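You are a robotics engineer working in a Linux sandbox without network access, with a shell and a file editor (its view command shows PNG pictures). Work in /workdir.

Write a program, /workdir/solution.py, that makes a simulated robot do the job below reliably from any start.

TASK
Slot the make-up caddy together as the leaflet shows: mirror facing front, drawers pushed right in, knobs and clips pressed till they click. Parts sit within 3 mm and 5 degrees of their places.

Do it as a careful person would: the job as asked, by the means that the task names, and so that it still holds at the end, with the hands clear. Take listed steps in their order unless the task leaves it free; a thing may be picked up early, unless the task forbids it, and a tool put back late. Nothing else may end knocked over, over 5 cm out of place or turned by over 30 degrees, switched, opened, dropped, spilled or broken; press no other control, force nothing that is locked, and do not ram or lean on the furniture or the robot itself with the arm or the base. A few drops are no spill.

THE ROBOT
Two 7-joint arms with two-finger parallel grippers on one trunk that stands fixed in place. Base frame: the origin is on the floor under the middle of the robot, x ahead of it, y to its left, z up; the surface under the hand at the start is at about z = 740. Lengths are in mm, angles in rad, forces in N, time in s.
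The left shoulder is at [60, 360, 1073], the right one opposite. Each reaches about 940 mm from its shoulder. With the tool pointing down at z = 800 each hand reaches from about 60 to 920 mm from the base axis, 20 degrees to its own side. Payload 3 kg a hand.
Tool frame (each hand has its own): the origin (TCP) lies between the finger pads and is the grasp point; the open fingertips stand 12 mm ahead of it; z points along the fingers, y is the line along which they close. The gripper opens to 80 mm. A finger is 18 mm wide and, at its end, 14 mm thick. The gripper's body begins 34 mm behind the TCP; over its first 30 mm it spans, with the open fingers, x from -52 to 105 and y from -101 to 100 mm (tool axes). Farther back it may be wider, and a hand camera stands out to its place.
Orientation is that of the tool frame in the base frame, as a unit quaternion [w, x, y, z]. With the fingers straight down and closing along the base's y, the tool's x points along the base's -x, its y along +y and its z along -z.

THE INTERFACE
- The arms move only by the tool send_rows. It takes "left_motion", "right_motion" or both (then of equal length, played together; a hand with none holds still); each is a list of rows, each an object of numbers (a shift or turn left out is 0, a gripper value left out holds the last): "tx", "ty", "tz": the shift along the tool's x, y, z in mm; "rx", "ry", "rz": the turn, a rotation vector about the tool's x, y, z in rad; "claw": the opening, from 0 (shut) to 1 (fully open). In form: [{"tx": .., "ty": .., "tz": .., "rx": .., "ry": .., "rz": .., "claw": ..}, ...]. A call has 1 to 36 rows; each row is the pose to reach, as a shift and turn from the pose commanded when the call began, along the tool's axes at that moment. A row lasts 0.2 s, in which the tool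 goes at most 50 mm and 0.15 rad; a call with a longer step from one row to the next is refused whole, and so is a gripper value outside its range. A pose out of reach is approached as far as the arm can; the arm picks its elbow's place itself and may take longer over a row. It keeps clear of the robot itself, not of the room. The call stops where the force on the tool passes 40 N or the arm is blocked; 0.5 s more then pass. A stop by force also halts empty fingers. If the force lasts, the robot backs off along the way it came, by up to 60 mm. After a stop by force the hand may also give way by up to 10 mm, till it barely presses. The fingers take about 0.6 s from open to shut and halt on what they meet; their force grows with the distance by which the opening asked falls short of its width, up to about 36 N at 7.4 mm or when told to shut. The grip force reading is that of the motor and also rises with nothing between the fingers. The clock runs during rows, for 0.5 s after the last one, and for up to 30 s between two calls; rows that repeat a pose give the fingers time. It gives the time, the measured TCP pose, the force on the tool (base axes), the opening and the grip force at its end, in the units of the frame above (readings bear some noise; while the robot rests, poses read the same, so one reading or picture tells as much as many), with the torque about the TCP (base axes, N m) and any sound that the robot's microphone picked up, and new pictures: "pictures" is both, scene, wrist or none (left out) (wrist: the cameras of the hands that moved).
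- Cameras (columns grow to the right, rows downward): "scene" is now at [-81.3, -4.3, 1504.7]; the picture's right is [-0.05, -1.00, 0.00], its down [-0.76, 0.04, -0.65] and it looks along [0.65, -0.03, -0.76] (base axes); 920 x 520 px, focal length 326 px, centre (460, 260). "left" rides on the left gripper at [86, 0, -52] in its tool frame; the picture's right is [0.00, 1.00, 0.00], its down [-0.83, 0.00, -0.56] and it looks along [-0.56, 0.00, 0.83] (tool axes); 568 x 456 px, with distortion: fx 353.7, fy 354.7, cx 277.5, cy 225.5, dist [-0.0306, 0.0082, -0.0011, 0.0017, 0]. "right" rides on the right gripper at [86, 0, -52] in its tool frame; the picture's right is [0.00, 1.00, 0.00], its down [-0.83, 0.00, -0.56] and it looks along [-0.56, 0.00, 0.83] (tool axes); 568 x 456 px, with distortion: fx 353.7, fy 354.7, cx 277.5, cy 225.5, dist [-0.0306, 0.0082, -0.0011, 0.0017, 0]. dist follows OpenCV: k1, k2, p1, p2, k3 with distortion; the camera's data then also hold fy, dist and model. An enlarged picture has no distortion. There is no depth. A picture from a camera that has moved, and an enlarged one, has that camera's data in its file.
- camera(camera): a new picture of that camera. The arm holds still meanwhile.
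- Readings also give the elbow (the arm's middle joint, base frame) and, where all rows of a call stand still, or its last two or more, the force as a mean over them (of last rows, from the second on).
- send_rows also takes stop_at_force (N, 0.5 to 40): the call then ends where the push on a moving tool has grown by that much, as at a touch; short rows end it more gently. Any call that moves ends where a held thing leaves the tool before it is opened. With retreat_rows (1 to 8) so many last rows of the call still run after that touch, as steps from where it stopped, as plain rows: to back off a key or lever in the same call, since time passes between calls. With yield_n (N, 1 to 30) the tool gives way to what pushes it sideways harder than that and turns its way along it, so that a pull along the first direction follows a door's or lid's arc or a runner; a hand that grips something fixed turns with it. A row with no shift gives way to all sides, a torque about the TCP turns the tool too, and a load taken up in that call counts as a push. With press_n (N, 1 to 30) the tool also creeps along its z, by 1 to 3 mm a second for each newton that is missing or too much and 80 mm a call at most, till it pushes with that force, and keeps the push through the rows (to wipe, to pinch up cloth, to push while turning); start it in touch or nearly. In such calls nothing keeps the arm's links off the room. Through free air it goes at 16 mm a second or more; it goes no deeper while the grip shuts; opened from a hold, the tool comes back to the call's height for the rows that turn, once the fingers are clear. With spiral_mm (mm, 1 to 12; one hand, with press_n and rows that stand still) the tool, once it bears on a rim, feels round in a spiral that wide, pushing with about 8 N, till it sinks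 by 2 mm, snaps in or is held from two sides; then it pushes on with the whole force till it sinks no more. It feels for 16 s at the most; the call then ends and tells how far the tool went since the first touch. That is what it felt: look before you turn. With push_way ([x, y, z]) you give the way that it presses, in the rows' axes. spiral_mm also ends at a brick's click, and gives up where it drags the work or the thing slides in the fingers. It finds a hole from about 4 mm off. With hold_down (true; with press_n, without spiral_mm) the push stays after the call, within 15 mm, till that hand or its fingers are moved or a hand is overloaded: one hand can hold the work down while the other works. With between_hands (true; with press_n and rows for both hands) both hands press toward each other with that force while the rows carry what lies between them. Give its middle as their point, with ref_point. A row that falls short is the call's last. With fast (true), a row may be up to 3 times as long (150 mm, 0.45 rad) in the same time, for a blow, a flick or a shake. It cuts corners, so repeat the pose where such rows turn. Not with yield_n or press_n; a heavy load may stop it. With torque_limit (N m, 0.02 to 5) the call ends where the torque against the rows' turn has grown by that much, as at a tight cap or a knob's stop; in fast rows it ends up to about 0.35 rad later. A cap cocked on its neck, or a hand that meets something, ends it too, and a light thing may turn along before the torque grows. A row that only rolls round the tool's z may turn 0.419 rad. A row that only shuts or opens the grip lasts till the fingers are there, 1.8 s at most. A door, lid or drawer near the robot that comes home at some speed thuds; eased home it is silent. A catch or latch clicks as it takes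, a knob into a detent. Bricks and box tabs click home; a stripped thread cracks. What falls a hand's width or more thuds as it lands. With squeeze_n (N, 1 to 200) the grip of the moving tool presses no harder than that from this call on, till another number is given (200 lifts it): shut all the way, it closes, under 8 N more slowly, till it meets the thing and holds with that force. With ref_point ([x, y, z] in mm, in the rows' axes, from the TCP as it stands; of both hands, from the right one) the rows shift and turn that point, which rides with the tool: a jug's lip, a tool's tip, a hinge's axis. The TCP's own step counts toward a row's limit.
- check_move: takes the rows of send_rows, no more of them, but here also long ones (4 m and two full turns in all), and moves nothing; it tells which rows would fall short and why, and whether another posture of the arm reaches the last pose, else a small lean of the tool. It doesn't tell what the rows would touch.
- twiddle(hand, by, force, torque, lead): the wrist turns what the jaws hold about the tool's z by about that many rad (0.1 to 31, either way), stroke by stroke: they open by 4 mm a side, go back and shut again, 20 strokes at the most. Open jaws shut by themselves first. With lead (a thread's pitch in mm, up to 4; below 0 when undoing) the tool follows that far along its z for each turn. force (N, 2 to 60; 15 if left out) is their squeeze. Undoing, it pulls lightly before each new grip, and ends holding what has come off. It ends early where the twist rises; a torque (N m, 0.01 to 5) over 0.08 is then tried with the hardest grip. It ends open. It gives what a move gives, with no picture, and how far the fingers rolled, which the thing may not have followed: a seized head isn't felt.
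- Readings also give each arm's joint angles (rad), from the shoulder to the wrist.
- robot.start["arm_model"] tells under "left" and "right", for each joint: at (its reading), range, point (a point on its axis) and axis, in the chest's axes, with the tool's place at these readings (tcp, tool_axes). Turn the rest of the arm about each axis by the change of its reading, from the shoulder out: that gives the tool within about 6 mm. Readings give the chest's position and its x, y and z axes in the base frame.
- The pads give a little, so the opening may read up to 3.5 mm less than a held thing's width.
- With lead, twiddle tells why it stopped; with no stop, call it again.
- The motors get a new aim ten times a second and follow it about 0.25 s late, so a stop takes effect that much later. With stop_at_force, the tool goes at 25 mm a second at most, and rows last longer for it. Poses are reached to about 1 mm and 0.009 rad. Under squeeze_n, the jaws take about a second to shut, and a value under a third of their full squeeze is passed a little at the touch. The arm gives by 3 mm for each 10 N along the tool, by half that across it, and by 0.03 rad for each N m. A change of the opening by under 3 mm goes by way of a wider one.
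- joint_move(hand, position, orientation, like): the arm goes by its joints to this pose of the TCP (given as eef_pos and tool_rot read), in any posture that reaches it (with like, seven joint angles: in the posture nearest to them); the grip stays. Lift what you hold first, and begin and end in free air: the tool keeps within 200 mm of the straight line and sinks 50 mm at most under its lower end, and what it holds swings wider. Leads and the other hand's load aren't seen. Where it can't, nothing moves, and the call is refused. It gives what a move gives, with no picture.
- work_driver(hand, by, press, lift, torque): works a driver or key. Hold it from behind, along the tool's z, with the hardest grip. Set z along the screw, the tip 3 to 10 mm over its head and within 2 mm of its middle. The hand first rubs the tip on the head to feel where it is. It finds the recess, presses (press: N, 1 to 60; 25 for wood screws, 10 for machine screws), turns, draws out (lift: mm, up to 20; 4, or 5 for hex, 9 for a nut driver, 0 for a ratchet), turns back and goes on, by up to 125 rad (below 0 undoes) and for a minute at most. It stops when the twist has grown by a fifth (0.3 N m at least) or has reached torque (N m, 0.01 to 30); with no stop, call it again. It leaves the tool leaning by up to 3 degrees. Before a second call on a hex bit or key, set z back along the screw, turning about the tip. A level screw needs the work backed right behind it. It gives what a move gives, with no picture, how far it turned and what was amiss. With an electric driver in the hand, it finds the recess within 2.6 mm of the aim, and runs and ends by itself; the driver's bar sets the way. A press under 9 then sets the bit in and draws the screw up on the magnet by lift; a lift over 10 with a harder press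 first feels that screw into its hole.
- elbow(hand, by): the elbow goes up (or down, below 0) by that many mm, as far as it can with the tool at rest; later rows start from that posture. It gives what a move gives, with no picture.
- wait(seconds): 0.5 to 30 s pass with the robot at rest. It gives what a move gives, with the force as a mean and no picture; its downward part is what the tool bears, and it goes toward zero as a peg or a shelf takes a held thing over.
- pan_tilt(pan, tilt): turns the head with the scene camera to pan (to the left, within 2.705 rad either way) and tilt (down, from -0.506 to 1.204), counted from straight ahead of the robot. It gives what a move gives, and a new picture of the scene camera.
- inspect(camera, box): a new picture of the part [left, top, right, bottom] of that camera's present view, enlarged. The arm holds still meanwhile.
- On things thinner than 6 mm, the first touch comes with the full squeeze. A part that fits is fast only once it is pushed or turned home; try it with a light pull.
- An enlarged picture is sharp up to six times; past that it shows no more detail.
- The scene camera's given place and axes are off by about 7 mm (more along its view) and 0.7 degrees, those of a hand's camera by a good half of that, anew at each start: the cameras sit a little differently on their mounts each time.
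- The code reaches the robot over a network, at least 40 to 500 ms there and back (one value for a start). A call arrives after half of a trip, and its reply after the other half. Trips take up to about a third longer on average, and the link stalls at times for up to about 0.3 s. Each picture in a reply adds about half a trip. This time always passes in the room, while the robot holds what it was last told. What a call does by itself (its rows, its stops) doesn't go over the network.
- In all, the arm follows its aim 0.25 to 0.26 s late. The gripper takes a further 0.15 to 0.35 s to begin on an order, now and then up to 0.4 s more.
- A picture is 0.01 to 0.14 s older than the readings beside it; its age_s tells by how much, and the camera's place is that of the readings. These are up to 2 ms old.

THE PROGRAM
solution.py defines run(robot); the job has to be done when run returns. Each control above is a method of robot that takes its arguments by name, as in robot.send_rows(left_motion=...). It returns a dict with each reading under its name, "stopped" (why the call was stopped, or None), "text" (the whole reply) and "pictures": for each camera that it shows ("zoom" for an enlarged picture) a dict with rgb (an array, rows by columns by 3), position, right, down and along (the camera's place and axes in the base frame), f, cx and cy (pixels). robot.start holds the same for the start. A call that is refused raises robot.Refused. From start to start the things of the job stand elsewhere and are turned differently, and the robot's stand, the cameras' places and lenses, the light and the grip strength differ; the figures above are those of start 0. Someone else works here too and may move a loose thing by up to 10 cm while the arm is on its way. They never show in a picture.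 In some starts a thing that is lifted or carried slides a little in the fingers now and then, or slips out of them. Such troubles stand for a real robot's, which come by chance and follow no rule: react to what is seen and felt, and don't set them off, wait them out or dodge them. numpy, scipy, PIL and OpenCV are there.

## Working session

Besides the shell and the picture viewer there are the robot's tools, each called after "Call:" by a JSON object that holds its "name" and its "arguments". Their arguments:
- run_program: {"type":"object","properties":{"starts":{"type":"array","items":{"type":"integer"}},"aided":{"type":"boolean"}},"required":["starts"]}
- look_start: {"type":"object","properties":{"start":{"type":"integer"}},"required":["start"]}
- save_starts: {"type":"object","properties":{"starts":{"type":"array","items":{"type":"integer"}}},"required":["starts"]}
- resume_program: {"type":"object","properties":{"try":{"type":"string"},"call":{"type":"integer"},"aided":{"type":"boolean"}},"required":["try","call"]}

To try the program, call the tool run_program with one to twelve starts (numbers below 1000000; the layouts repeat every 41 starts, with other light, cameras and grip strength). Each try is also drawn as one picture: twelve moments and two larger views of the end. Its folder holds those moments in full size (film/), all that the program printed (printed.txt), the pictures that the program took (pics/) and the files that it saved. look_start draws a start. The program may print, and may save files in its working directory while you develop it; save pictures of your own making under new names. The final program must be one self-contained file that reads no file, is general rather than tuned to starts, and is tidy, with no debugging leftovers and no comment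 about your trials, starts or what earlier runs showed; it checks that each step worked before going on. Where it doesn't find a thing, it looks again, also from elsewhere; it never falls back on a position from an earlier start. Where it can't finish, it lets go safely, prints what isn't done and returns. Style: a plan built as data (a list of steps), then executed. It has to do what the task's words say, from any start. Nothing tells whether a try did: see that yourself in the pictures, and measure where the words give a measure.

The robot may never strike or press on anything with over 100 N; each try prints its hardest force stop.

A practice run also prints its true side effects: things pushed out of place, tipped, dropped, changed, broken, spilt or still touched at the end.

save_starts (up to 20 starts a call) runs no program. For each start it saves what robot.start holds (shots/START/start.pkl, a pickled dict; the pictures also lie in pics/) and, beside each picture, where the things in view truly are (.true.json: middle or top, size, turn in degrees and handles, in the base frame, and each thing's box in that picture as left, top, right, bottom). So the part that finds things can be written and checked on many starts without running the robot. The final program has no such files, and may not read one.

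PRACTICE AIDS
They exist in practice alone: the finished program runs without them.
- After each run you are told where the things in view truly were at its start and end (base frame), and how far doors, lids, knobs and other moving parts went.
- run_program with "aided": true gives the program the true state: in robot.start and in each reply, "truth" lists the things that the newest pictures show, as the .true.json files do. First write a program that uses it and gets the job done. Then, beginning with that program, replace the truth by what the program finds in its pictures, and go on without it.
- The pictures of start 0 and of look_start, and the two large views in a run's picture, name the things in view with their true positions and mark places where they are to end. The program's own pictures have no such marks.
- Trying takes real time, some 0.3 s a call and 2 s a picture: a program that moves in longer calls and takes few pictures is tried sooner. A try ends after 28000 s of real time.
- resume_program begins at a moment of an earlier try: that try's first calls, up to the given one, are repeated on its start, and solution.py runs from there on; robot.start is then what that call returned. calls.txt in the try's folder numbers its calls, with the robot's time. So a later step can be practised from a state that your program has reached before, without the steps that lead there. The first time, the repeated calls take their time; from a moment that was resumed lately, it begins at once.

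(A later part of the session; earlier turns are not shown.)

```bash
cd /workdir && cat src/40_arms.py src/50_bench.py
```

```text
# ---------------------------------------------------------------------- arms and hands

ALONG_X = frame(rx=90, rz=90)       # lays an outline into the y-z plane; its z is then the tool's x
PALM_SOLIDS = [
    Prism([(-101, -40), (-101, -100), (101, -100), (101, -40), (93, -34), (-93, -34)], -21, 21, pose=ALONG_X),
    block(-25, 25, -101, 101, -100, -48), block(-31, 31, -60, 60, -108, -66), block(-52, -25, -17, 17, -80, -42),
    Prism([(25, -102), (40, -102), (85, -78), (85, -62), (25, -88)], -14, 14, pose=UPRIGHT),
    Prism(rounded(-46, 46, -46, 46, 40), -160, -108), block(-25, 25, 40, 88, -145, -108)]
CAMERA_BOX = block(76, 113, -22, 22, -84, -45)
FINGER_SOLIDS = [
    Prism([(-9, -6), (9, -6), (9, 9), (6, 12), (-6, 12), (-9, 9)], -14.5, 0, pose=UPRIGHT),
    Prism([(1, -3), (1, -34), (26, -34), (26, -28), (14.5, -3)], -10.5, 10.5, pose=ALONG_X)]
PALM = Shape(None, PALM_SOLIDS, step=0)
PALM_WITH_CAMERA = Shape(None, PALM_SOLIDS + [CAMERA_BOX], step=6)
FINGER = Shape(None, FINGER_SOLIDS, step=3)
FULL_OPENING = 80.


def finger_poses(opening):
    return frame(y=opening / 2), frame(y=-opening / 2, rz=180)


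class Arm:
    """The kinematics of one arm; all methods work on several postures at once."""
    STRETCHED, FOLDED = .467, 2.65      # the elbow's angle at full reach, and where the hand gets near the trunk

    def __init__(self, model, chest):
        self.at, (self.low, self.high) = np.array(model['at']), np.array(model['range']).T
        self.low[3] = self.STRETCHED - .05
        self.points, self.axes = place(chest, model['point']), unit(model['axis']) @ chest[:3, :3].T
        self.tool = chest @ aim(model['tcp'], model['tool_axes'][2], model['tool_axes'][1])
        self.barred = []        # postures that the robot has refused to take

    def forward(self, joints):
        """Tool poses, and each joint's point and axis."""
        pose = np.broadcast_to(np.eye(4), (len(joints), 4, 4))
        points, axes = [], []
        for point, axis, angle in zip(self.points, self.axes, (joints - self.at).T):
            points.append(pose[:, :3, :3] @ point + pose[:, :3, 3])
            axes.append(pose[:, :3, :3] @ axis)
            turn = twist(np.c_[np.zeros((len(joints), 3)), np.degrees(angle)[:, None] * axis])
            turn[:, :3, 3] = point - turn[:, :3, :3] @ point
            pose = pose @ turn
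        return pose @ self.tool, np.stack(points, 1), np.stack(axes, 1)

    def approach(self, joints, poses, rounds, margins, wish=0.):
        """Changes the postures as little as it takes to reach the poses. Returns them, and how awkward each is
        (infinite if its pose is out of reach). wish draws the swivel of the elbow back to the middle."""
        give = np.ones_like(joints)
        for _ in range(rounds):
            tool, points, axes = self.forward(joints)
            turn = Rotation.from_matrix(poses[:, :3, :3] @ np.swapaxes(tool[:, :3, :3], 1, 2)).as_rotvec()
            miss = np.c_[(poses - tool)[:, :3, 3] / 300, turn]
            if not wish and abs(miss).max() < 3e-4:
                break
            jacobian = np.concatenate([np.cross(axes, tool[:, None, :3, 3] - points) / 300, axes], 2)
            yielding = jacobian * give[..., None]
            inverse = yielding @ inv(np.swapaxes(jacobian, 1, 2) @ yielding + 5e-4 * np.eye(6))
            change = -wish * joints * [0, 0, .6, 0, .1, 0, 0]
            change += (inverse @ (miss - (change[:, None] @ jacobian)[:, 0])[..., None])[..., 0]
            wanted = joints + change / np.maximum(abs(change).max(1, keepdims=True) / .4, 1)
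            joints = np.clip(wanted, self.low + margins, self.high - margins)
            give = np.where(wanted == joints, np.minimum(give * 2, 1), .02)
        room = np.minimum(joints - self.low, self.high - joints).min(1)
        awkward = (.3 / np.maximum(room, .05) + joints[:, 2] ** 2 + np.maximum(abs(joints[:, 4]) - 1.2, 0)
                   + np.exp(-(joints[:, 5] / .25) ** 2) + 20 * np.maximum(joints[:, 3] - self.FOLDED, 0))
        for posture in self.barred:
            awkward += 10 * (abs(joints - posture).max(1) < .3)
        return joints, np.where((np.linalg.norm(miss, axis=1) < 2e-3) & (abs(joints[:, 2]) < 1), awkward, np.inf)

    def solve(self, poses):
        """Elbow-up postures for the tool poses, and how awkward each is."""
        poses = np.reshape(poses, (-1, 4, 4))
        ahead = poses[:, :3, 3] - 200 * poses[:, :3, 2] - self.points[0]
        joints = np.tile([0, .1, 0, 2., 0, 1., 0], (len(poses), 1))
        joints[:, 0] = np.arctan2(ahead[:, 1], ahead[:, 0])
        left = inv(self.forward(joints)[0]) @ poses
        joints[:, 6] = np.arctan2(left[:, 1, 0] - left[:, 0, 1], left[:, 0, 0] + left[:, 1, 1])
        joints = self.approach(joints, poses, 22, np.r_[[.1] * 6, -99], wish=1)[0]
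        middle = (self.low[6] + self.high[6]) / 2
        joints[:, 6] = (joints[:, 6] - middle + np.pi) % (2 * np.pi) - np.pi + middle
        return self.approach(joints, poses, 14, np.r_[[.1] * 6, .18])

    def follow(self, paths, joints=None):
        """The postures, and how awkward each is, along paths of tool poses; joints are those to begin with."""
        joints, awkward = self.solve(paths[:, 0]) if joints is None else (joints, np.zeros(len(joints)))
        stages = [(joints, awkward)]
        for poses in np.swapaxes(paths, 0, 1)[1:]:
            stages.append(self.approach(stages[-1][0], poses, 12, .07))
        return tuple(np.stack(results, 1) for results in zip(*stages))

    def balls(self, joints):
        """Centres and radii of balls that cover the links."""
        tool, points, axes = self.forward(joints)
        shoulder, elbow, wrist = points[:, 1], points[:, 3], points[:, 5]
        balls = [(shoulder + f * (elbow - shoulder), r) for f, r in ((.4, 95), (.7, 100), (1, 135))]
        balls += [(elbow + f * (wrist - elbow), r) for f, r in ((.25, 85), (.45, 85), (.65, 105), (.82, 115))]
        balls += [(wrist + s * axes[:, 5], 62) for s in (-68, 0, 68)]
        balls += [(tool[:, :3, 3] - back * tool[:, :3, 2], 56) for back in (170, 210, 245)]
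        return np.stack([centre for centre, _ in balls], 1), np.array([radius for _, radius in balls])


def read_pose(position, quaternion):
    pose = frame(*position)
    pose[:3, :3] = Rotation.from_quat(np.roll(quaternion, -1)).as_matrix()
    return pose


class Hand:
    """One hand: its latest readings and its plain moves."""

    def __init__(self, name, robot):
        self.name, self.robot, self.other, self.load, self.busy = name, robot, None, None, False
        start = robot.start
        chest = aim(start['chest position'], start['chest axes'][2], start['chest axes'][1])
        self.arm = Arm(start['arm_model'][name], chest)
        self.side = np.sign(self.arm.points[0, 1])
        self.read(start)
        self.aimed = self.pose      # the pose that it was last told to take
        self.heard = ''
        self.camera = Camera(name, robot, start['pictures'][name], self.pose)

    def read(self, reply):
        key = self.name + '_'
        self.pose = read_pose(reply[key + 'eef_pos'], reply[key + 'tool_rot'])
        self.joints, self.force = np.array(reply[key + 'joint angles']), np.array(reply[key + 'wrist_force'])
        self.opening = reply[key + 'grip_width']

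    def call(self, control, **arguments):
        """Uses a control of the robot, and tells whether it ran to its end."""
        try:
            self.reply = getattr(self.robot, control)(**arguments)
        except self.robot.Refused as refusal:
            raise Refusal(f'{control} was refused: {refusal}')
        for hand in (self, self.other):
            hand.read(self.reply)
        self.heard += str(self.reply.get('heard') or '')
        if self.reply['stopped']:
            self.aimed = self.pose
        return not self.reply['stopped']

    def rows(self, rows, **options):
        return self.call('send_rows', **{self.name + '_motion': rows}, **options)

    def line(self, *poses, pace=20., **options):
        """Takes the tool through the poses on straight lines, at most pace mm a row."""
        path = [self.aimed]
        for pose in poses:
            path.extend(between(path[-1], pose, pace, min(pace / 3 + .5, 6)))
        for first in range(0, len(path) - 1, 35):
            steps = untwist(inv(path[first]) @ np.array(path[first + 1:first + 36])) * np.repeat([1, np.pi / 180], 3)
            rows = [dict(zip(('tx', 'ty', 'tz', 'rx', 'ry', 'rz'), step)) for step in steps.tolist()]
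            if not self.rows(rows + rows[-1:], **options):
                return False
            self.aimed = path[first + len(rows)]
        if gap(self.aimed, self.pose)[0] > 2.5 + .4 * np.linalg.norm(self.force):
            self.aimed = self.pose
            return False
        return True

    def trim(self, goal, within=.7):
        """Takes the tool to a goal near by, and tries again while it ends too far off."""
        for _ in range(4):
            self.line(goal, pace=4)
            if np.all(np.less(gap(goal, self.pose), (within, .25))):
                break
            self.aimed = self.aimed @ twist(untwist(inv(self.aimed) @ self.pose) / 2)

    def ease(self):
        """Takes the push off whatever the hand bears on."""
        self.line(self.pose, pace=2)

    def jump(self, pose, joints):
        """Goes to a pose by the joints."""
        quaternion = np.roll(Rotation.from_matrix(pose[:3, :3]).as_quat(), 1)
        try:
            arrived = self.call('joint_move', hand=self.name, position=pose[:3, 3].tolist(),
                                orientation=quaternion.tolist(), like=joints.tolist())
        except Refusal:
            self.arm.barred.append(joints)
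            arrived = self.line(*self.arm.forward(np.linspace(self.joints, joints, 12)[1:-1])[0], pose)
        if not arrived:
            raise Trouble(f'the {self.name} arm was stopped on its way')
        self.aimed = pose

    def spread(self, opening, **options):
        if abs(opening - self.opening) > 1 or not opening:
            self.rows([{'claw': float(np.clip(opening / FULL_OPENING, 0, 1))}], **options)

    def rest(self, seconds=.5):
        self.call('wait', seconds=seconds)

    def bodies(self, pose=None, joints=None):
        """The fingers, the links and the hand with its camera, as they are now or at that pose."""
        pose, joints = (self.pose, self.joints) if pose is None else (pose, joints)
        centres, radii = self.arm.balls(joints[None])
        return [Body(self.name, FINGER, pose @ finger) for finger in finger_poses(self.opening)] + [
            Body(self.name, Shape(None, [Balls(centres[0], radii)], step=0), np.eye(4)),
            Body(self.name, PALM_WITH_CAMERA, pose)]

    def clearance(self, poses, joints, obstacles, within=10., opening=None):
        """How near the hand, its load and its arm come to the obstacles at each pose, up to within."""
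        fingers = finger_poses(self.opening if opening is None else opening)
        skin = [PALM_WITH_CAMERA.skin, *[place(finger, FINGER.skin) for finger in fingers]]
        if self.load:
            skin.append(place(self.load.local, self.load.shape.skin))
        result = room_for(np.vstack(skin)[::5 if within > 15 else 1], poses, obstacles, within)
        centres, radii = self.arm.balls(joints)
        for body in obstacles:
            found = body.shape.nearness(place(inv(body.pose), centres.reshape(-1, 3)), within + radii.max())
            result = np.minimum(result, (found.reshape(len(poses), -1) - radii).min(1))
        return result

    @contextmanager
    def reserved(self):
        """Meanwhile the hand is not sent out of the other's way."""
        before, self.busy = self.busy, True
        try:
            yield
        finally:
            self.busy = before

    def picture(self, points):
        screens = self.bodies()[:2] + [Body(self.name, PALM, self.pose)] + self.other.bodies()
        return self.camera.picture(self.pose, points, screens)


class Camera:
    """A camera, and its pose on whatever carries it."""

    def __init__(self, name, robot, picture, carrier):
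        self.name, self.robot, self.cast = name, robot, np.zeros(2)
        self.mount = inv(carrier) @ aim(picture['position'], picture['along'], picture['down'])
        self.focal, self.centre = picture['f'], np.array([picture['cx'], picture['cy']])
        self.size = np.array(picture['rgb'].shape[1::-1])

    def picture(self, carrier, points, screens):
        """An enlarged picture of the region that holds the points."""
        local = place(inv(carrier @ self.mount), points)
        pixels = local[:, :2] / np.maximum(local[:, 2:], 10) * self.focal + self.centre
        low, high = np.clip([pixels.min(0) - 10, pixels.max(0) + 10], 0, self.size)
        extent = self.size * np.clip(((high - low) / self.size).max(), 1 / 6, 1)
        corner = np.clip((low + high - extent) / 2, 0, self.size - extent)
        reply = self.robot.inspect(camera=self.name, box=[int(round(v)) for v in (*corner, *(corner + extent))])
        return View(reply['pictures']['zoom'], carrier @ self.mount, screens, self.cast)

    def balance(self, view, white, scene):
        """Learns the camera's colour cast from a white body."""
        tints = view.look_up(view.tint, view.project(view.skin_of([white], scene)[0])[0])
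        self.cast = self.cast + np.clip(np.median(tints, 0) - TINTS['white'], -.1, .1)


# ---------------------------------------------------------------------- the bench

TABLE_LEVEL = 740.
DOWN = frame(ry=180)        # the tool pointing down and closing along y


class Bench:
    """Everything that is known about the room, and the moves and looks that need that knowledge."""

    def __init__(self, robot, jobs):
        self.robot, self.jobs = robot, {job.part: job for job in jobs}
        self.left, self.right = Hand('left', robot), Hand('right', robot)
        self.left.other, self.right.other = self.right, self.left
        self.head, self.racks = None, None
        self.things, self.surroundings = {}, []

    def __getitem__(self, name):
        return self.things[name]

    @property
    def scene(self):
        """The things whose places are known."""
        return [body for body in self.things.values() if body.known]

    def riders(self, body):
        """The body and all that rides on it."""
        return [body] + [rider for rider in self.things.values() if rider.parent is body]

    def imagined(self, poses):
        """The bench as it would be with the named things at these poses; None takes a thing away."""
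        other = copy.copy(self)
        other.things = {**self.things, **{name: Body(name, self[name].shape, pose) for name, pose in poses.items()}}
        return other

    # ------------------------------------------------------------------ moving

    def obstacles(self, hand, ignore=()):
        return [body for body in self.scene + self.surroundings if body is not hand.load and body not in ignore]

    def free_way(self, hand, goal, posture):
        """Postures from over the hand to over the goal, with a free swing of the joints from each to the next."""
        obstacles = self.obstacles(hand) + hand.other.bodies()

        def passable(poses, joints):
            (postures,), (awkward,) = hand.arm.follow(poses[None], joints[None])
            space = hand.clearance(poses, postures, obstacles, 12)
            return postures, np.isfinite(awkward) & (space > min(space[poses[:, 2, 3].argmin()], 10) - 2) & (space > -3)

        def rise(pose, joints, level):
            if pose[2, 3] < level - 15:
                poses = np.array([pose, *between(pose, raised(pose, level - pose[2, 3]), 25)])
                postures, free = passable(poses, joints)
                for last in range(np.argmin([*free[1:], False]), 0, -1):
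                    if pose is not goal or passable(poses[last::-1], postures[last])[1].all():
                        return poses[last], postures[last]
            return pose, joints

        def swings(first, last, wanted):
            joints = np.linspace(first, last, int(abs(last - first).max() / .07) + 8)
            space = hand.clearance(hand.arm.forward(joints)[0], joints, obstacles, 30)
            ramp = 2. * np.arange(len(joints)) - 1
            return np.all(space > np.clip(np.minimum(space[0] + ramp, space[-1] + ramp[::-1]), wanted - 9, wanted))

        ends = []
        for level in (0, *np.arange(160, 480, 45) + TABLE_LEVEL):
            ends.append((rise(hand.pose, hand.joints, level), rise(goal, posture, level)))
            if swings(ends[-1][0][1], ends[-1][1][1], 26):
                return ends[-1]
        detours = hand.arm.solve([frame(x, hand.side * y, TABLE_LEVEL + 380) @ DOWN
                                  for x in (500, 350) for y in (200, 380)])[0]
        detours[:, 6] = (hand.joints[6] + posture[6]) / 2
        for detour, (first, last) in itertools.product([(), *zip(zip(hand.arm.forward(detours)[0], detours))], ends[::-2]):
            stops = first, *detour, last
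            if all(swings(a[1], b[1], 13) for a, b in zip(stops, stops[1:])):
                return stops
        return None

    def travel(self, hand, goal):
        """Takes the hand to the goal through free air; an idle other hand makes way."""
        other = hand.other
        joints, awkward = hand.arm.solve(goal)
        if np.isinf(awkward[0]):
            raise Trouble(f'a place is out of the {hand.name} hand\'s reach')
        crowded = hand.clearance(goal[None], joints, other.bodies(), 70)[0] < 70
        way = None if crowded and not other.busy else self.free_way(hand, goal, joints[0])
        if not way and not other.busy:
            with hand.reserved():
                self.park(other)
            way = self.free_way(hand, goal, joints[0])
        if not way:
            raise Trouble(f'there is no free way for the {hand.name} hand')
        (top, _), *stops = way
        if top is hand.pose or hand.line(top):
            for pose, posture in stops:
                hand.jump(pose, posture)
            if pose is goal or hand.line(goal):
                return
        raise Trouble(f'the {hand.name} hand met something on its way')

    @staticmethod
    def parking(hand):
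        return frame(340, hand.side * 390, TABLE_LEVEL + 400) @ DOWN

    def park(self, hand):
        if gap(hand.pose, self.parking(hand))[0] > 20:
            self.travel(hand, self.parking(hand))

    # ------------------------------------------------------------------ looking

    def vantage(self, hand, points, headings=range(-180, 180, 20), slopes=(56, 40), distances=(270,),
                avoid=(), merit=lambda eye: 0):
        """The tool pose from which the hand's camera sees the points best, or None."""
        middle, points = points.mean(0), thinned(points, 150)
        eyes = []
        for turn, slope, distance in itertools.product(headings, slopes, distances):
            way = frame(ry=slope, rz=turn)
            eyes.append(aim(middle - distance * way[:3, 0], way[:3, 0], way[:3, 2]))
        poses = np.array(eyes) @ inv(hand.camera.mount)
        joints, awkward = hand.arm.solve(poses)
        obstacles = self.obstacles(hand) + list(avoid)
        ranked = []
        for k in np.flatnonzero(np.isfinite(awkward)):
            shown = 1 - hidden_from(eyes[k][:3, 3], points, self.scene + list(avoid)[:4]).mean()
            effort = .04 * awkward[k] + .03 * abs(joints[k] - hand.joints).max()
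            ranked.append((shown + merit(eyes[k][:3, 3]) - effort, k))
        for _, k in sorted(ranked, reverse=True):
            if hand.clearance(poses[k:k + 1], joints[k:k + 1], obstacles, 40, FULL_OPENING)[0] > 32 and (
                    not hand.other.busy or self.free_way(hand, poses[k], joints[k])):
                return poses[k]
        return None

    def look(self, hand, points, margin=15., **wishes):
        """Goes to a good vantage and returns a picture of the points, or None if there is no vantage."""
        pose = self.vantage(hand, points, **wishes)
        if pose is None:
            return None
        self.travel(hand, pose)
        if not hand.load:
            hand.spread(FULL_OPENING)
        return hand.picture(padded(points, margin))

    def head_picture(self, points):
        return self.head.picture(np.eye(4), points, self.left.bodies() + self.right.bodies())

    def work_area(self, points):
        local = place(inv(self.racks), points)[..., :2]
        return ((local > np.array(WORK_AREA)[:, 0]) & (local < np.array(WORK_AREA)[:, 1])).all(-1)

    def views_near(self, spot, radius):
        """Pictures of the table from the head and then from the hands, beginning round the spot."""
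        def patch(centre, half):
            return centre + half * np.array([(x, y, 0) for x in (-1, 0, 1) for y in (-1, 0, 1)])

        for hand in (self.left, self.right):
            if not hand.busy:
                self.park(hand)
        yield self.head_picture(patch(spot, radius))
        spots = place(self.racks, [(x, y, 0) for x in (-110, -280, -450) for y in range(-380, 420, 195)])
        for centre in [spot, *sorted(spots, key=lambda other: np.linalg.norm(other - spot))]:
            hands = [hand for hand in (self.left, self.right) if not hand.busy]
            hand = min(hands, key=lambda hand: np.linalg.norm(hand.arm.points[0] - centre))
            view = self.look(hand, patch(centre, 70), 60, slopes=(56, 70), distances=(300,))
            if view:
                yield view

    def locate(self, bodies, spot, radius=150.):
        """Finds the bodies, wherever on the table they are."""
        for body in bodies:
            body.parent = body.local = None
        for view in self.views_near(spot, radius):
            for body in bodies:
                if body.local is None:
                    group = self.riders(body)
                    others = [thing for thing in self.scene if thing not in group]
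                    quality, pose = find(group, view, others, self.racks[2, 3], self.work_area)
                    if quality > .45:
                        body.pose = pose
            if all(body.local is not None for body in bodies):
                return
        raise Trouble('not found: ' + ', '.join(body.name for body in bodies if body.local is None))
```

```bash
cd /workdir && cat src/60_survey.py src/70_take.py src/75_turn.py src/77_room.py
```

```text
# ---------------------------------------------------------------------- getting to know the bench

LARGE_THINGS = {'base': BASE, 'lower drawer': DRAWER, 'upper drawer': DRAWER, 'cup': CUP,
                'shelf': SHELF, 'window board': WINDOW_BOARD}
SMALL_THINGS = {'left clip': CLIP, 'right clip': CLIP, 'lower knob': KNOB, 'upper knob': KNOB}


def racked(bench):
    """The racks and the parts that stand in them."""
    return [body for name, *_ in RACKS for body in bench.riders(bench[name])]


def set_racks(bench, pose):
    bench.racks = pose
    for name, _, local, _ in RACKS:
        bench[name].pose = pose @ local
    bench.surroundings = [Body(name, Shape(None, [solid], step=0), pose) for name, solid in SURROUNDINGS]


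def levelled(pose, z):
    return frame(*pose[:2, 3], z, rz=heading(pose))


def find_racks(bench):
    """Slides the racks' colours over the whole table, then fits their edges."""
    for hand in (bench.left, bench.right):
        hand.line(raised(hand.pose, max(TABLE_LEVEL + 330 - hand.pose[2, 3], 1)))
        bench.park(hand)
    for name, shape, _, parts in RACKS:
        bench.things[name] = Body(name, shape)
        bench.things.update({part: Body(part, form, pose, bench[name]) for part, form, pose in parts})
    grid = twist([(x, y, TABLE_LEVEL, 0, 0, turn) for x in range(550, 1050, 10) for y in range(-400, 300, 10)
                  for turn in (-12, -6, 0, 6, 12)])
    group = racked(bench)
    for pan in (0, -.4, .4):
        picture = bench.robot.pan_tilt(pan=pan, tilt=.85)['pictures']['scene']
        bench.head = Camera('scene', bench.robot, picture, np.eye(4))
        set_racks(bench, grid[0])
        view = View(picture, bench.head.mount)
        set_racks(bench, grid[match_template(view, group, grid @ RACKS[0][2]).argmax()])
        view = bench.head_picture(padded(np.vstack([body.points for body in group]), 25))
        guess = Guess(group, (8, 8, 5, .5, .5, 2))
        if fit([guess], [view], group) > .45:
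            seen = guess.motion(guess.step) @ bench.racks
            set_racks(bench, levelled(seen, TABLE_LEVEL))
            bench.head.mount = bench.racks @ inv(seen) @ bench.head.mount
            bench.head.balance(bench.head_picture(bench['left post wall'].points), bench['left post wall'], group)
            return
    raise Trouble('the racks with the parts were not found')


def sight_base(bench, hand):
    """The base as the hand's camera sees it from several sides: tool poses and the base in the camera's frame."""
    base, sightings = bench['base'], []
    ahead = np.degrees(np.arctan2(*(base.middle - hand.arm.points[0])[1::-1]))
    for turn, slope in ((0, 56), (-70, 45), (-35, 80), (70, 45), (35, 70), (0, 36)):
        view = bench.look(hand, base.points, headings=[ahead + turn * f for f in (1, .75, .5)],
                          slopes=(slope,), distances=(260, 320))
        if view and fit([Guess([base], (7, 7, 4, .5, .5, 1.5))], [view], bench.scene) > .55:
            if not sightings:
                hand.camera.balance(view, base, bench.scene)
            sightings.append((hand.pose, inv(view.pose) @ base.pose))
        elif view:
            bench.locate([base], base.middle, 280)
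            sightings = []
    return sightings


def calibrate(bench):
    """Finds how the cameras really sit on the hands: every view of the base must put it in the same place."""
    base, hands = bench['base'], (bench.left, bench.right)
    corners = np.array([(x, y, 0) for x in (-90, 90) for y in (-50, 50)])
    for _ in range(3):
        sightings = [sight_base(bench, hand) for hand in hands]
        start = levelled(base.pose, TABLE_LEVEL + 12)

        def misfit(steps):
            *mounts, shift = twist(steps.reshape(3, 6))
            off = [place(tool @ hand.camera.mount @ mount @ seen, corners) - place(start @ shift, corners)
                   for hand, mount, some in zip(hands, mounts, sightings) for tool, seen in some]
            return np.r_[np.ravel(off) / .4, steps / np.r_[4, 4, 5, .6, .6, .6, 4, 4, 5, .6, .6, .6, 50, 50, 3, .03, .03, 20]]

        result = least_squares(misfit, np.zeros(18))
        if min(map(len, sightings)) >= 4 and np.std(result.fun[:-18]) * .4 < .6:
            for hand, step in zip(hands, result.x.reshape(3, 6)):
                hand.camera.mount = hand.camera.mount @ twist(step)
            base.pose = start @ twist(result.x[12:])
            return
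    raise Trouble('the hand cameras could not be calibrated')


def survey(bench):
    """Finds every thing, and brings the three cameras into agreement."""
    find_racks(bench)
    bench.things.update({name: Body(name, shape) for name, shape in {**LARGE_THINGS, **SMALL_THINGS}.items()})
    bench.locate([bench['base']], place(bench.racks, (-280, 0, 0)), 300)
    calibrate(bench)
    group = racked(bench)
    views = [bench.look(hand, np.vstack([body.points for body in bench.riders(bench[name])]), distances=(330,))
             for hand, name in ((bench.right, 'back rack'), (bench.left, 'wall rack'))]
    guess = Guess(group, (10, 10, 1, .05, .05, 1))
    if not all(views) or fit([guess], views, bench.scene) < .5:
        raise Trouble('the racks were not seen from near by')
    seen = guess.motion(guess.step) @ bench.racks
    bench.head.mount = seen @ inv(bench.racks) @ bench.head.mount
    set_racks(bench, levelled(seen, bench['base'].pose[2, 3] - 12))
    bench.locate([bench[name] for name in LARGE_THINGS if name != 'base'], place(bench.racks, (-200, 0, 0)), 400)
    bench.locate([bench[name] for name in SMALL_THINGS], place(bench.racks, (-130, 0, 0)), 170)


# ---------------------------------------------------------------------- taking a part

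@dataclass
class Grasp:
    pose: np.ndarray        # of the tool, in the part's frame
    width: float
    opening: float          # of the fingers as they come and go
    cost: float
    turn: float             # about the part's z; the part is the same when turned by that
    lean: float             # how far a board tips in its rack as the fingers shut
    leeway: float = 2.      # how far off the width may be

    def seat(self, part):
        """The part's pose as this grasp takes it."""
        foot = part.shape.low[2] + 8
        return part.pose @ frame(z=foot, rx=self.lean) @ frame(z=-foot, rz=self.turn)


def grips(spots, tilts, width=5., yaw=0., back=0., spare=12., turns=(0,), leans=(0,)):
    """Grasps from above at the spots, closing along the part's y turned by yaw, tilted about that line and drawn
    back along the fingers. Earlier spots and tilts are preferred."""
    return [Grasp(backed(frame(*spot, ry=tilt, rz=yaw) @ frame(ry=180, rz=spin), back),
                  width, width + spare + 2.5 * abs(lean), .15 * (i + j) + .3 * abs(lean), turn, lean)
            for (i, spot), (j, tilt), spin, turn, lean
            in itertools.product(enumerate(spots), enumerate(tilts), (0, 180), turns, leans)]


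def touches(spots, tilts, yaw=0.):
    """Like grips, but with the shut fingers' tips on the spots."""
    return grips(spots, tilts, width=0, yaw=yaw, back=13, spare=0)


def best_grasp(bench, hand, part, grasps, later, along=()):
    """The merit of the grasp that leaves most room and suits the arm best, and that grasp.
    It has to suit the part's later poses too; along are the bodies that move along to there."""
    taking = np.array([[backed(g.seat(part) @ g.pose, d) for d in (70, 25, 0)] for g in grasps])
    using = np.array([[pose @ g.pose for pose in later] + [backed(later[-1] @ g.pose, d) for d in (30, 70)] for g in grasps])
    poses = np.concatenate([taking, using], 1)
    legs = [poses] if np.allclose(later[0], part.pose) else [taking, using]
    joints, awkward = (np.concatenate(results, 1) for results in zip(*map(hand.arm.follow, legs)))
    bounds = -np.array([g.cost for g in grasps]) - .8 * awkward.max(1)
    stages = (slice(0, 3), bench.obstacles(hand, [part])), (slice(3, None), bench.obstacles(hand, [part, *along]))
    best = -np.inf, None
    for k in np.argsort(-bounds):
        if bounds[k] <= best[0]:
            break
        room = 5
        for stage, obstacles in stages:
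            if room > .7:
                room = min(room, *hand.clearance(poses[k, stage], joints[k, stage], obstacles, 5, grasps[k].opening))
        if room > .7:
            best = max(best, (bounds[k] - (5 - room) ** 2 / 3, grasps[k]), key=lambda rated: rated[0])
    return best


def recheck(bench, part, views):
    """Fits a part that stands in a rack or on the table to new pictures, and tells whether it is still there."""
    if part.parent:
        fit([Guess(bench.riders(part.parent), (2, 2, .7, .1, .1, .3))], views, bench.scene)
        guess = Guess([part], (1, .6, .4, 1, .3, .4), part.pose)
    else:
        guess = Guess([part], (3, 3, 1, 2, 2, 3))
    return fit([guess], views, bench.scene) > .55


def grip(bench, hand, part, grasps, later, along=()):
    """Grips the part in a way that also suits its later poses."""
    for _ in range(4):
        grasp = best_grasp(bench, hand, part, grasps, later, along)[1]
        if not grasp:
            raise Trouble(f'there is no room to grip the {part.name}')
        before = part.middle
        bench.travel(hand, backed(grasp.seat(part) @ grasp.pose, 70))
        hand.spread(max(grasp.opening, 50))
        if not recheck(bench, part, [hand.picture(padded(part.points, 15))]):
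            bench.locate([part], part.middle)
            continue
        if np.linalg.norm(part.middle - before) > 6:
            continue
        goal = grasp.seat(part) @ grasp.pose
        hand.spread(grasp.opening)
        hand.line(backed(goal, 22))
        if hand.line(goal, pace=4, stop_at_force=8):
            hand.spread(0)
            if abs(hand.opening + .5 - grasp.width) < grasp.leeway:
                part.parent, part.local = hand, inv(grasp.pose)
                hand.load, hand.grasp = part, grasp
                return
            hand.spread(grasp.opening)
        hand.line(backed(goal, 60), pace=8)
    raise Trouble(f'the {part.name} could not be gripped')


def take(bench, hand, part, grasps, later):
    """Grips the part and lifts it clear."""
    holder = part.parent
    grip(bench, hand, part, grasps, later)
    up = part.pose[:3, 2] if hand.grasp.lean else np.array([0, 0, 1.])
    if not hand.line(shifted(hand.aimed, 28 * up), pace=4, stop_at_force=12):
        hand.ease()
        let_go(hand, holder)
        raise Trouble(f'the {part.name} is stuck')


def let_go(hand, onto):
    part, hand.load = hand.load, None
    part.ride_on(onto)
    hand.spread(hand.grasp.opening)
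    hand.line(backed(hand.aimed, 25), pace=5)
    hand.line(backed(hand.aimed, 45))


# ---------------------------------------------------------------------- turning the caddy

WORK_SPOT = np.array([485., -65.])      # where both hands get at the caddy well, its front to the right
BASE_RIM = BASE.skin[BASE.skin[:, 2] == -4]


def choose_site(bench, movable=()):
    """The place nearest to the work spot that is free of all but the movable shapes."""
    base = bench['base']
    sites = twist([(x, y, base.pose[2, 3], 0, 0, 0) for x in range(455, 520, 10) for y in range(-145, 10, 10)])
    others = [body for body in bench.scene if body not in bench.riders(base) and body.shape not in movable]
    cost = np.linalg.norm(sites[:, :2, 3] - WORK_SPOT, axis=1) + 8 * (25 - room_for(BASE_RIM, sites, others, 25))
    return sites[cost.argmin()]


def sliding_way(bench, site):
    """Poses of the base on a short and free way over the table to the site."""
    base, dice = bench['base'], np.random.default_rng(0)
    others = [body for body in bench.scene if body not in bench.riders(base)]
    start, end = np.r_[base.pose[:2, 3], heading(base.pose)], np.r_[site[:2, 3], 0]
    ways = []
    for count in range(400):
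        end[2] = count % 2 * np.sign(start[2]) * 360
        stops = [start + f * (end - start) + np.r_[dice.normal(size=2) * count / 6, 0]
                 for f in np.sort(dice.choice([0, dice.random(), 1], 2))]
        corners = np.array([start, *stops, end])
        lengths = np.linalg.norm(np.diff(corners, axis=0) * [1, 1, 2.4], axis=1)
        steps = np.vstack([np.linspace(a, b, int(n / 12) + 2)[1:] for a, b, n in zip(corners, corners[1:], lengths)])
        poses = twist(np.c_[steps[:, :2], np.tile([site[2, 3], 0, 0], (len(steps), 1)), steps[:, 2]])
        room = room_for(BASE_RIM, np.array([base.pose, *poses]), others, 25)
        wanted = np.minimum(room[0] + 3 * np.arange(len(room)), min(room[-1], 20))
        if bench.work_area(poses[:, :3, 3] - [130, 0, 0]).all():
            ways.append((lengths.sum() + 150 * np.maximum(wanted - room, 0).max(), poses))
    if not ways:
        raise Trouble('there is no way to slide the base')
    return min(ways, key=lambda way: way[0])[1]


def turn_caddy(bench, handle, grasps):
    """Slides the base to its site by a wall that stands in it, with as many grips as the wrist needs."""
    base, handle, site = bench['base'], bench[handle], choose_site(bench)
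    for _ in range(5):
        distance, angle = gap(base.pose, site)
        if distance < 8 and angle < 3:
            return
        whole_way, caddy = sliding_way(bench, site), bench.riders(base)
        for share, hand in itertools.product((1, .6, .3), (bench.left, bench.right)):
            way = whole_way[:int(np.ceil(share * len(whole_way)))]
            later = [handle.pose, *thinned(way, 12) @ handle.local]
            if best_grasp(bench, hand, handle, grasps, later, caddy)[1]:
                break
        bench.park(hand.other)
        grip(bench, hand, handle, grasps, later, caddy)
        held = inv(base.pose) @ hand.aimed
        hand.line(*(way @ held), pace=5, stop_at_force=15)
        base.pose = levelled(hand.pose @ inv(held), base.pose[2, 3])
        let_go(hand, base)
        view = bench.look(hand, base.points, distances=(300,))
        if not view or fit([Guess(caddy, ON_TABLE * [3, 3, 1, 1, 1, 4])], [view], bench.scene) < .55:
            bench.locate([base], base.middle)
    raise Trouble('the base could not be turned to its site')


# ---------------------------------------------------------------------- making room

ALL_ROUND = range(0, 360, 15)
TURNS = (0, 45, -45, 90, -90, 135, -135, 180)
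KNOB_GRASPS = (grips([(0, 0, 14)], (54, 35), 14, yaw=90, back=6, turns=ALL_ROUND)
               + grips([(0, 0, 13)], (66, 56, 80), 14, yaw=90, back=9, turns=(90, 270)))
CLIP_GRASPS = grips([(0, 0, 15.5)], (0, 15, -15, 30, -30), 24, yaw=90, turns=(0, 180))
AWKWARD = -7        # a grasp of less merit is worth the trouble of moving the thing first
LANE = Shape(None, [block(-90, 90, -230, -64, -12, 50)], step=0)       # where the drawers are lined up

MOVABLE = (KNOB, CLIP, CUP, DRAWER)


def loose_things(bench):
    return [body for body in bench.scene if body.shape in MOVABLE and not body.parent]


def on_its_head(shape, pose):
    return shape is KNOB and pose[2, 2] < -.9


def ways_to_move(thing, level):
    """Grasps for moving a loose thing, each set with its pose over a spot as it is let go, and as it then lies."""
    spot = frame(*thing.middle[:2], min(thing.points[:, 2]))
    if on_its_head(thing.shape, thing.pose):
        yield (grips([(0, 0, .5)], (145, 135, 157), 12, yaw=90, back=8, turns=ALL_ROUND),
               frame(z=8, rx=108) @ frame(z=-14.5), frame(y=14.5, z=6.5, ry=88, rz=-90))
    if thing.shape is CUP:
        grasps = grips([(0, 0, 96)], (0, 20, -20), 38) + grips([(0, 0, 96)], (0, 20, -20), 48, yaw=90)
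    elif thing.shape is DRAWER:
        grasps = (grips([(43.25, 0, 31), (-43.25, 0, 31)], (0, 20, -20), 3.5, yaw=90)
                  + grips([(0, 48.25, 31)], (0, 20, -20), 3.5))
    else:
        grasps = []
        for yaw in range(0, 180, 15):
            width = np.ptp(place(inv(spot @ frame(rz=yaw)), thing.points)[:, 1])
            height = max(np.ptp(thing.points[:, 2]) * (thing.pose[2, 3] > level + 20), 15)
            for grasp in grips([(0, 0, height)], (0, 15, -15, 30, -30), width, yaw):
                grasps.append(replace(grasp, pose=inv(thing.pose) @ spot @ grasp.pose, cost=grasp.cost + width / 8 - 1.5,
                                      leeway=width - 8))
    yield grasps, inv(spot) @ thing.pose, inv(spot) @ thing.pose


def merit(bench, job, part=None):
    """How well the job's part, or a twin of it, can be taken and set in as things stand, and by which hand."""
    part, path = part or bench[job.part], job.path(bench['base'].pose)
    loose = [body for body in loose_things(bench) if body.name != part.name]
    if part.shape is DRAWER and room_for(part.shape.skin, np.array(path[:2]), loose, 5).min() < 4:
        return -np.inf, ''
    return max((best_grasp(bench, getattr(bench, hand), part, job.grasps, path)[0], hand) for hand in job.hands)


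def finished(bench, site):
    """The bench as it will be with the boards and drawers in the caddy at the site."""
    future = bench.imagined({'base': site})
    future.things.update({name: Body(name, bench[name].shape, job.home, future['base'])
                          for name, job in bench.jobs.items() if bench[name].shape not in (KNOB, CLIP, CUP)})
    return future


def free_spots(bench, hand, thing, site):
    """Places on the table that suit the hand and have room all round, the best first."""
    others = [body for body in {*bench.scene, *finished(bench, site).scene} if body.name != thing.name]
    others.append(Body('lane', LANE, site))
    spots = twist([(x, hand.side * y, bench.racks[2, 3], 0, 0, 0) for x in range(390, 740, 20) for y in range(40, 400, 20)])
    spots = spots[bench.work_area(spots[:, :3, 3] + [-60, hand.side * 130, 0])]
    room = np.minimum(room_for(np.array([[0, 0, 8.]]), spots, others, 200) - thing.shape.size / 2 + 75,
                      room_for(np.array([[0, 0, 80.]]), spots, others, 200))
    wish = (450, hand.side * (300 if hand.name in bench.jobs[thing.name].hands else 100))
    cost = np.linalg.norm(spots[:, :2, 3] - wish, axis=1) + 8 * np.maximum(115 - room, 0)
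    for _ in range(4):
        spot = spots[cost.argmin()]
        yield spot
        cost[np.linalg.norm(spots[:, :3, 3] - spot[:3, 3], axis=1) < 60] = np.inf


def moves(bench, thing, site):
    """Ways to put a loose thing elsewhere: hand, grasps, its pose as it is let go and as it then lies."""
    hands = sorted((bench.left, bench.right), key=lambda hand: hand.name not in bench.jobs[thing.name].hands)
    for (grasps, *poses), hand in itertools.product(ways_to_move(thing, bench.racks[2, 3]), hands):
        taking = best_grasp(bench, hand, thing, grasps, [thing.pose])[0]
        if np.isfinite(taking):
            for spot, turn in itertools.product(free_spots(bench, hand, thing, site), TURNS):
                goal, lying = (spot @ frame(rz=turn) @ pose for pose in poses)
                if best_grasp(bench, hand, thing, grasps, [raised(goal, 40), goal])[0] > min(taking - 1, -4):
                    yield hand, grasps, goal, lying


def set_aside(bench, thing, site):
    """Puts a loose thing where it is out of the way and good to take. Tells whether there was a way to."""
    future, best = finished(bench, site), None
    for hand, grasps, goal, lying in moves(bench, thing, site):
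        if merit(future.imagined({thing.name: lying}), bench.jobs[thing.name])[0] > AWKWARD:
            best = hand, grasps, goal
            break
        if not best and gap(goal, thing.pose)[0] > 70:
            best = hand, grasps, goal
        if on_its_head(thing.shape, lying):
            break
    if best:
        hand, grasps, goal = best
        take(bench, hand, thing, grasps, [raised(goal, 40), goal])
        put_down(bench, hand, goal)
        bench.locate([thing], goal[:3, 3], 80)
    return bool(best)


def put_down(bench, hand, goal):
    tool = goal @ inv(hand.load.local)
    bench.travel(hand, raised(tool, 40))
    hand.line(raised(tool, 15))
    hand.line(tool, pace=2, stop_at_force=4)
    let_go(hand, None)


def clear_site(bench, turned):
    """Sets aside what lies on the caddy's site, or could not be taken from beside the finished caddy."""
    site = bench['base'].pose if turned else choose_site(bench, movable=MOVABLE)
    for thing in loose_things(bench):
        near = room_for(BASE_RIM, site[None], [thing], 80)[0] < (75 if thing.shape is CUP else 20)
        small = thing.shape in (KNOB, CLIP) and thing.middle[2] < bench.racks[2, 3] + 20
        if near or small and merit(finished(bench, site), bench.jobs[thing.name])[0] < AWKWARD:
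            set_aside(bench, thing, site)


def make_room(bench, job):
    """Sees to it that the job's part can be taken, and returns the hand for it.
    Of loose parts that are alike, the one that is best to take gets the job's name."""
    part = bench[job.part]
    for _ in range(4):
        loose = sorted(loose_things(bench), key=lambda body: np.linalg.norm(body.middle - part.middle))
        twins = [body for body in loose if body.shape is part.shape] if part in loose else [part]
        (rating, hand), best = max(((merit(bench, job, twin), twin) for twin in twins), key=lambda rated: rated[0])
        if np.isfinite(rating):
            part.local, best.local = best.local, part.local
            return getattr(bench, hand)
        in_the_way = (body for body in loose if body is part or np.isfinite(merit(bench.imagined({body.name: None}), job)[0]))
        if not any(set_aside(bench, body, bench['base'].pose) for body in in_the_way):
            break
    raise Trouble(f'there is no room to grip the {part.name}')
```

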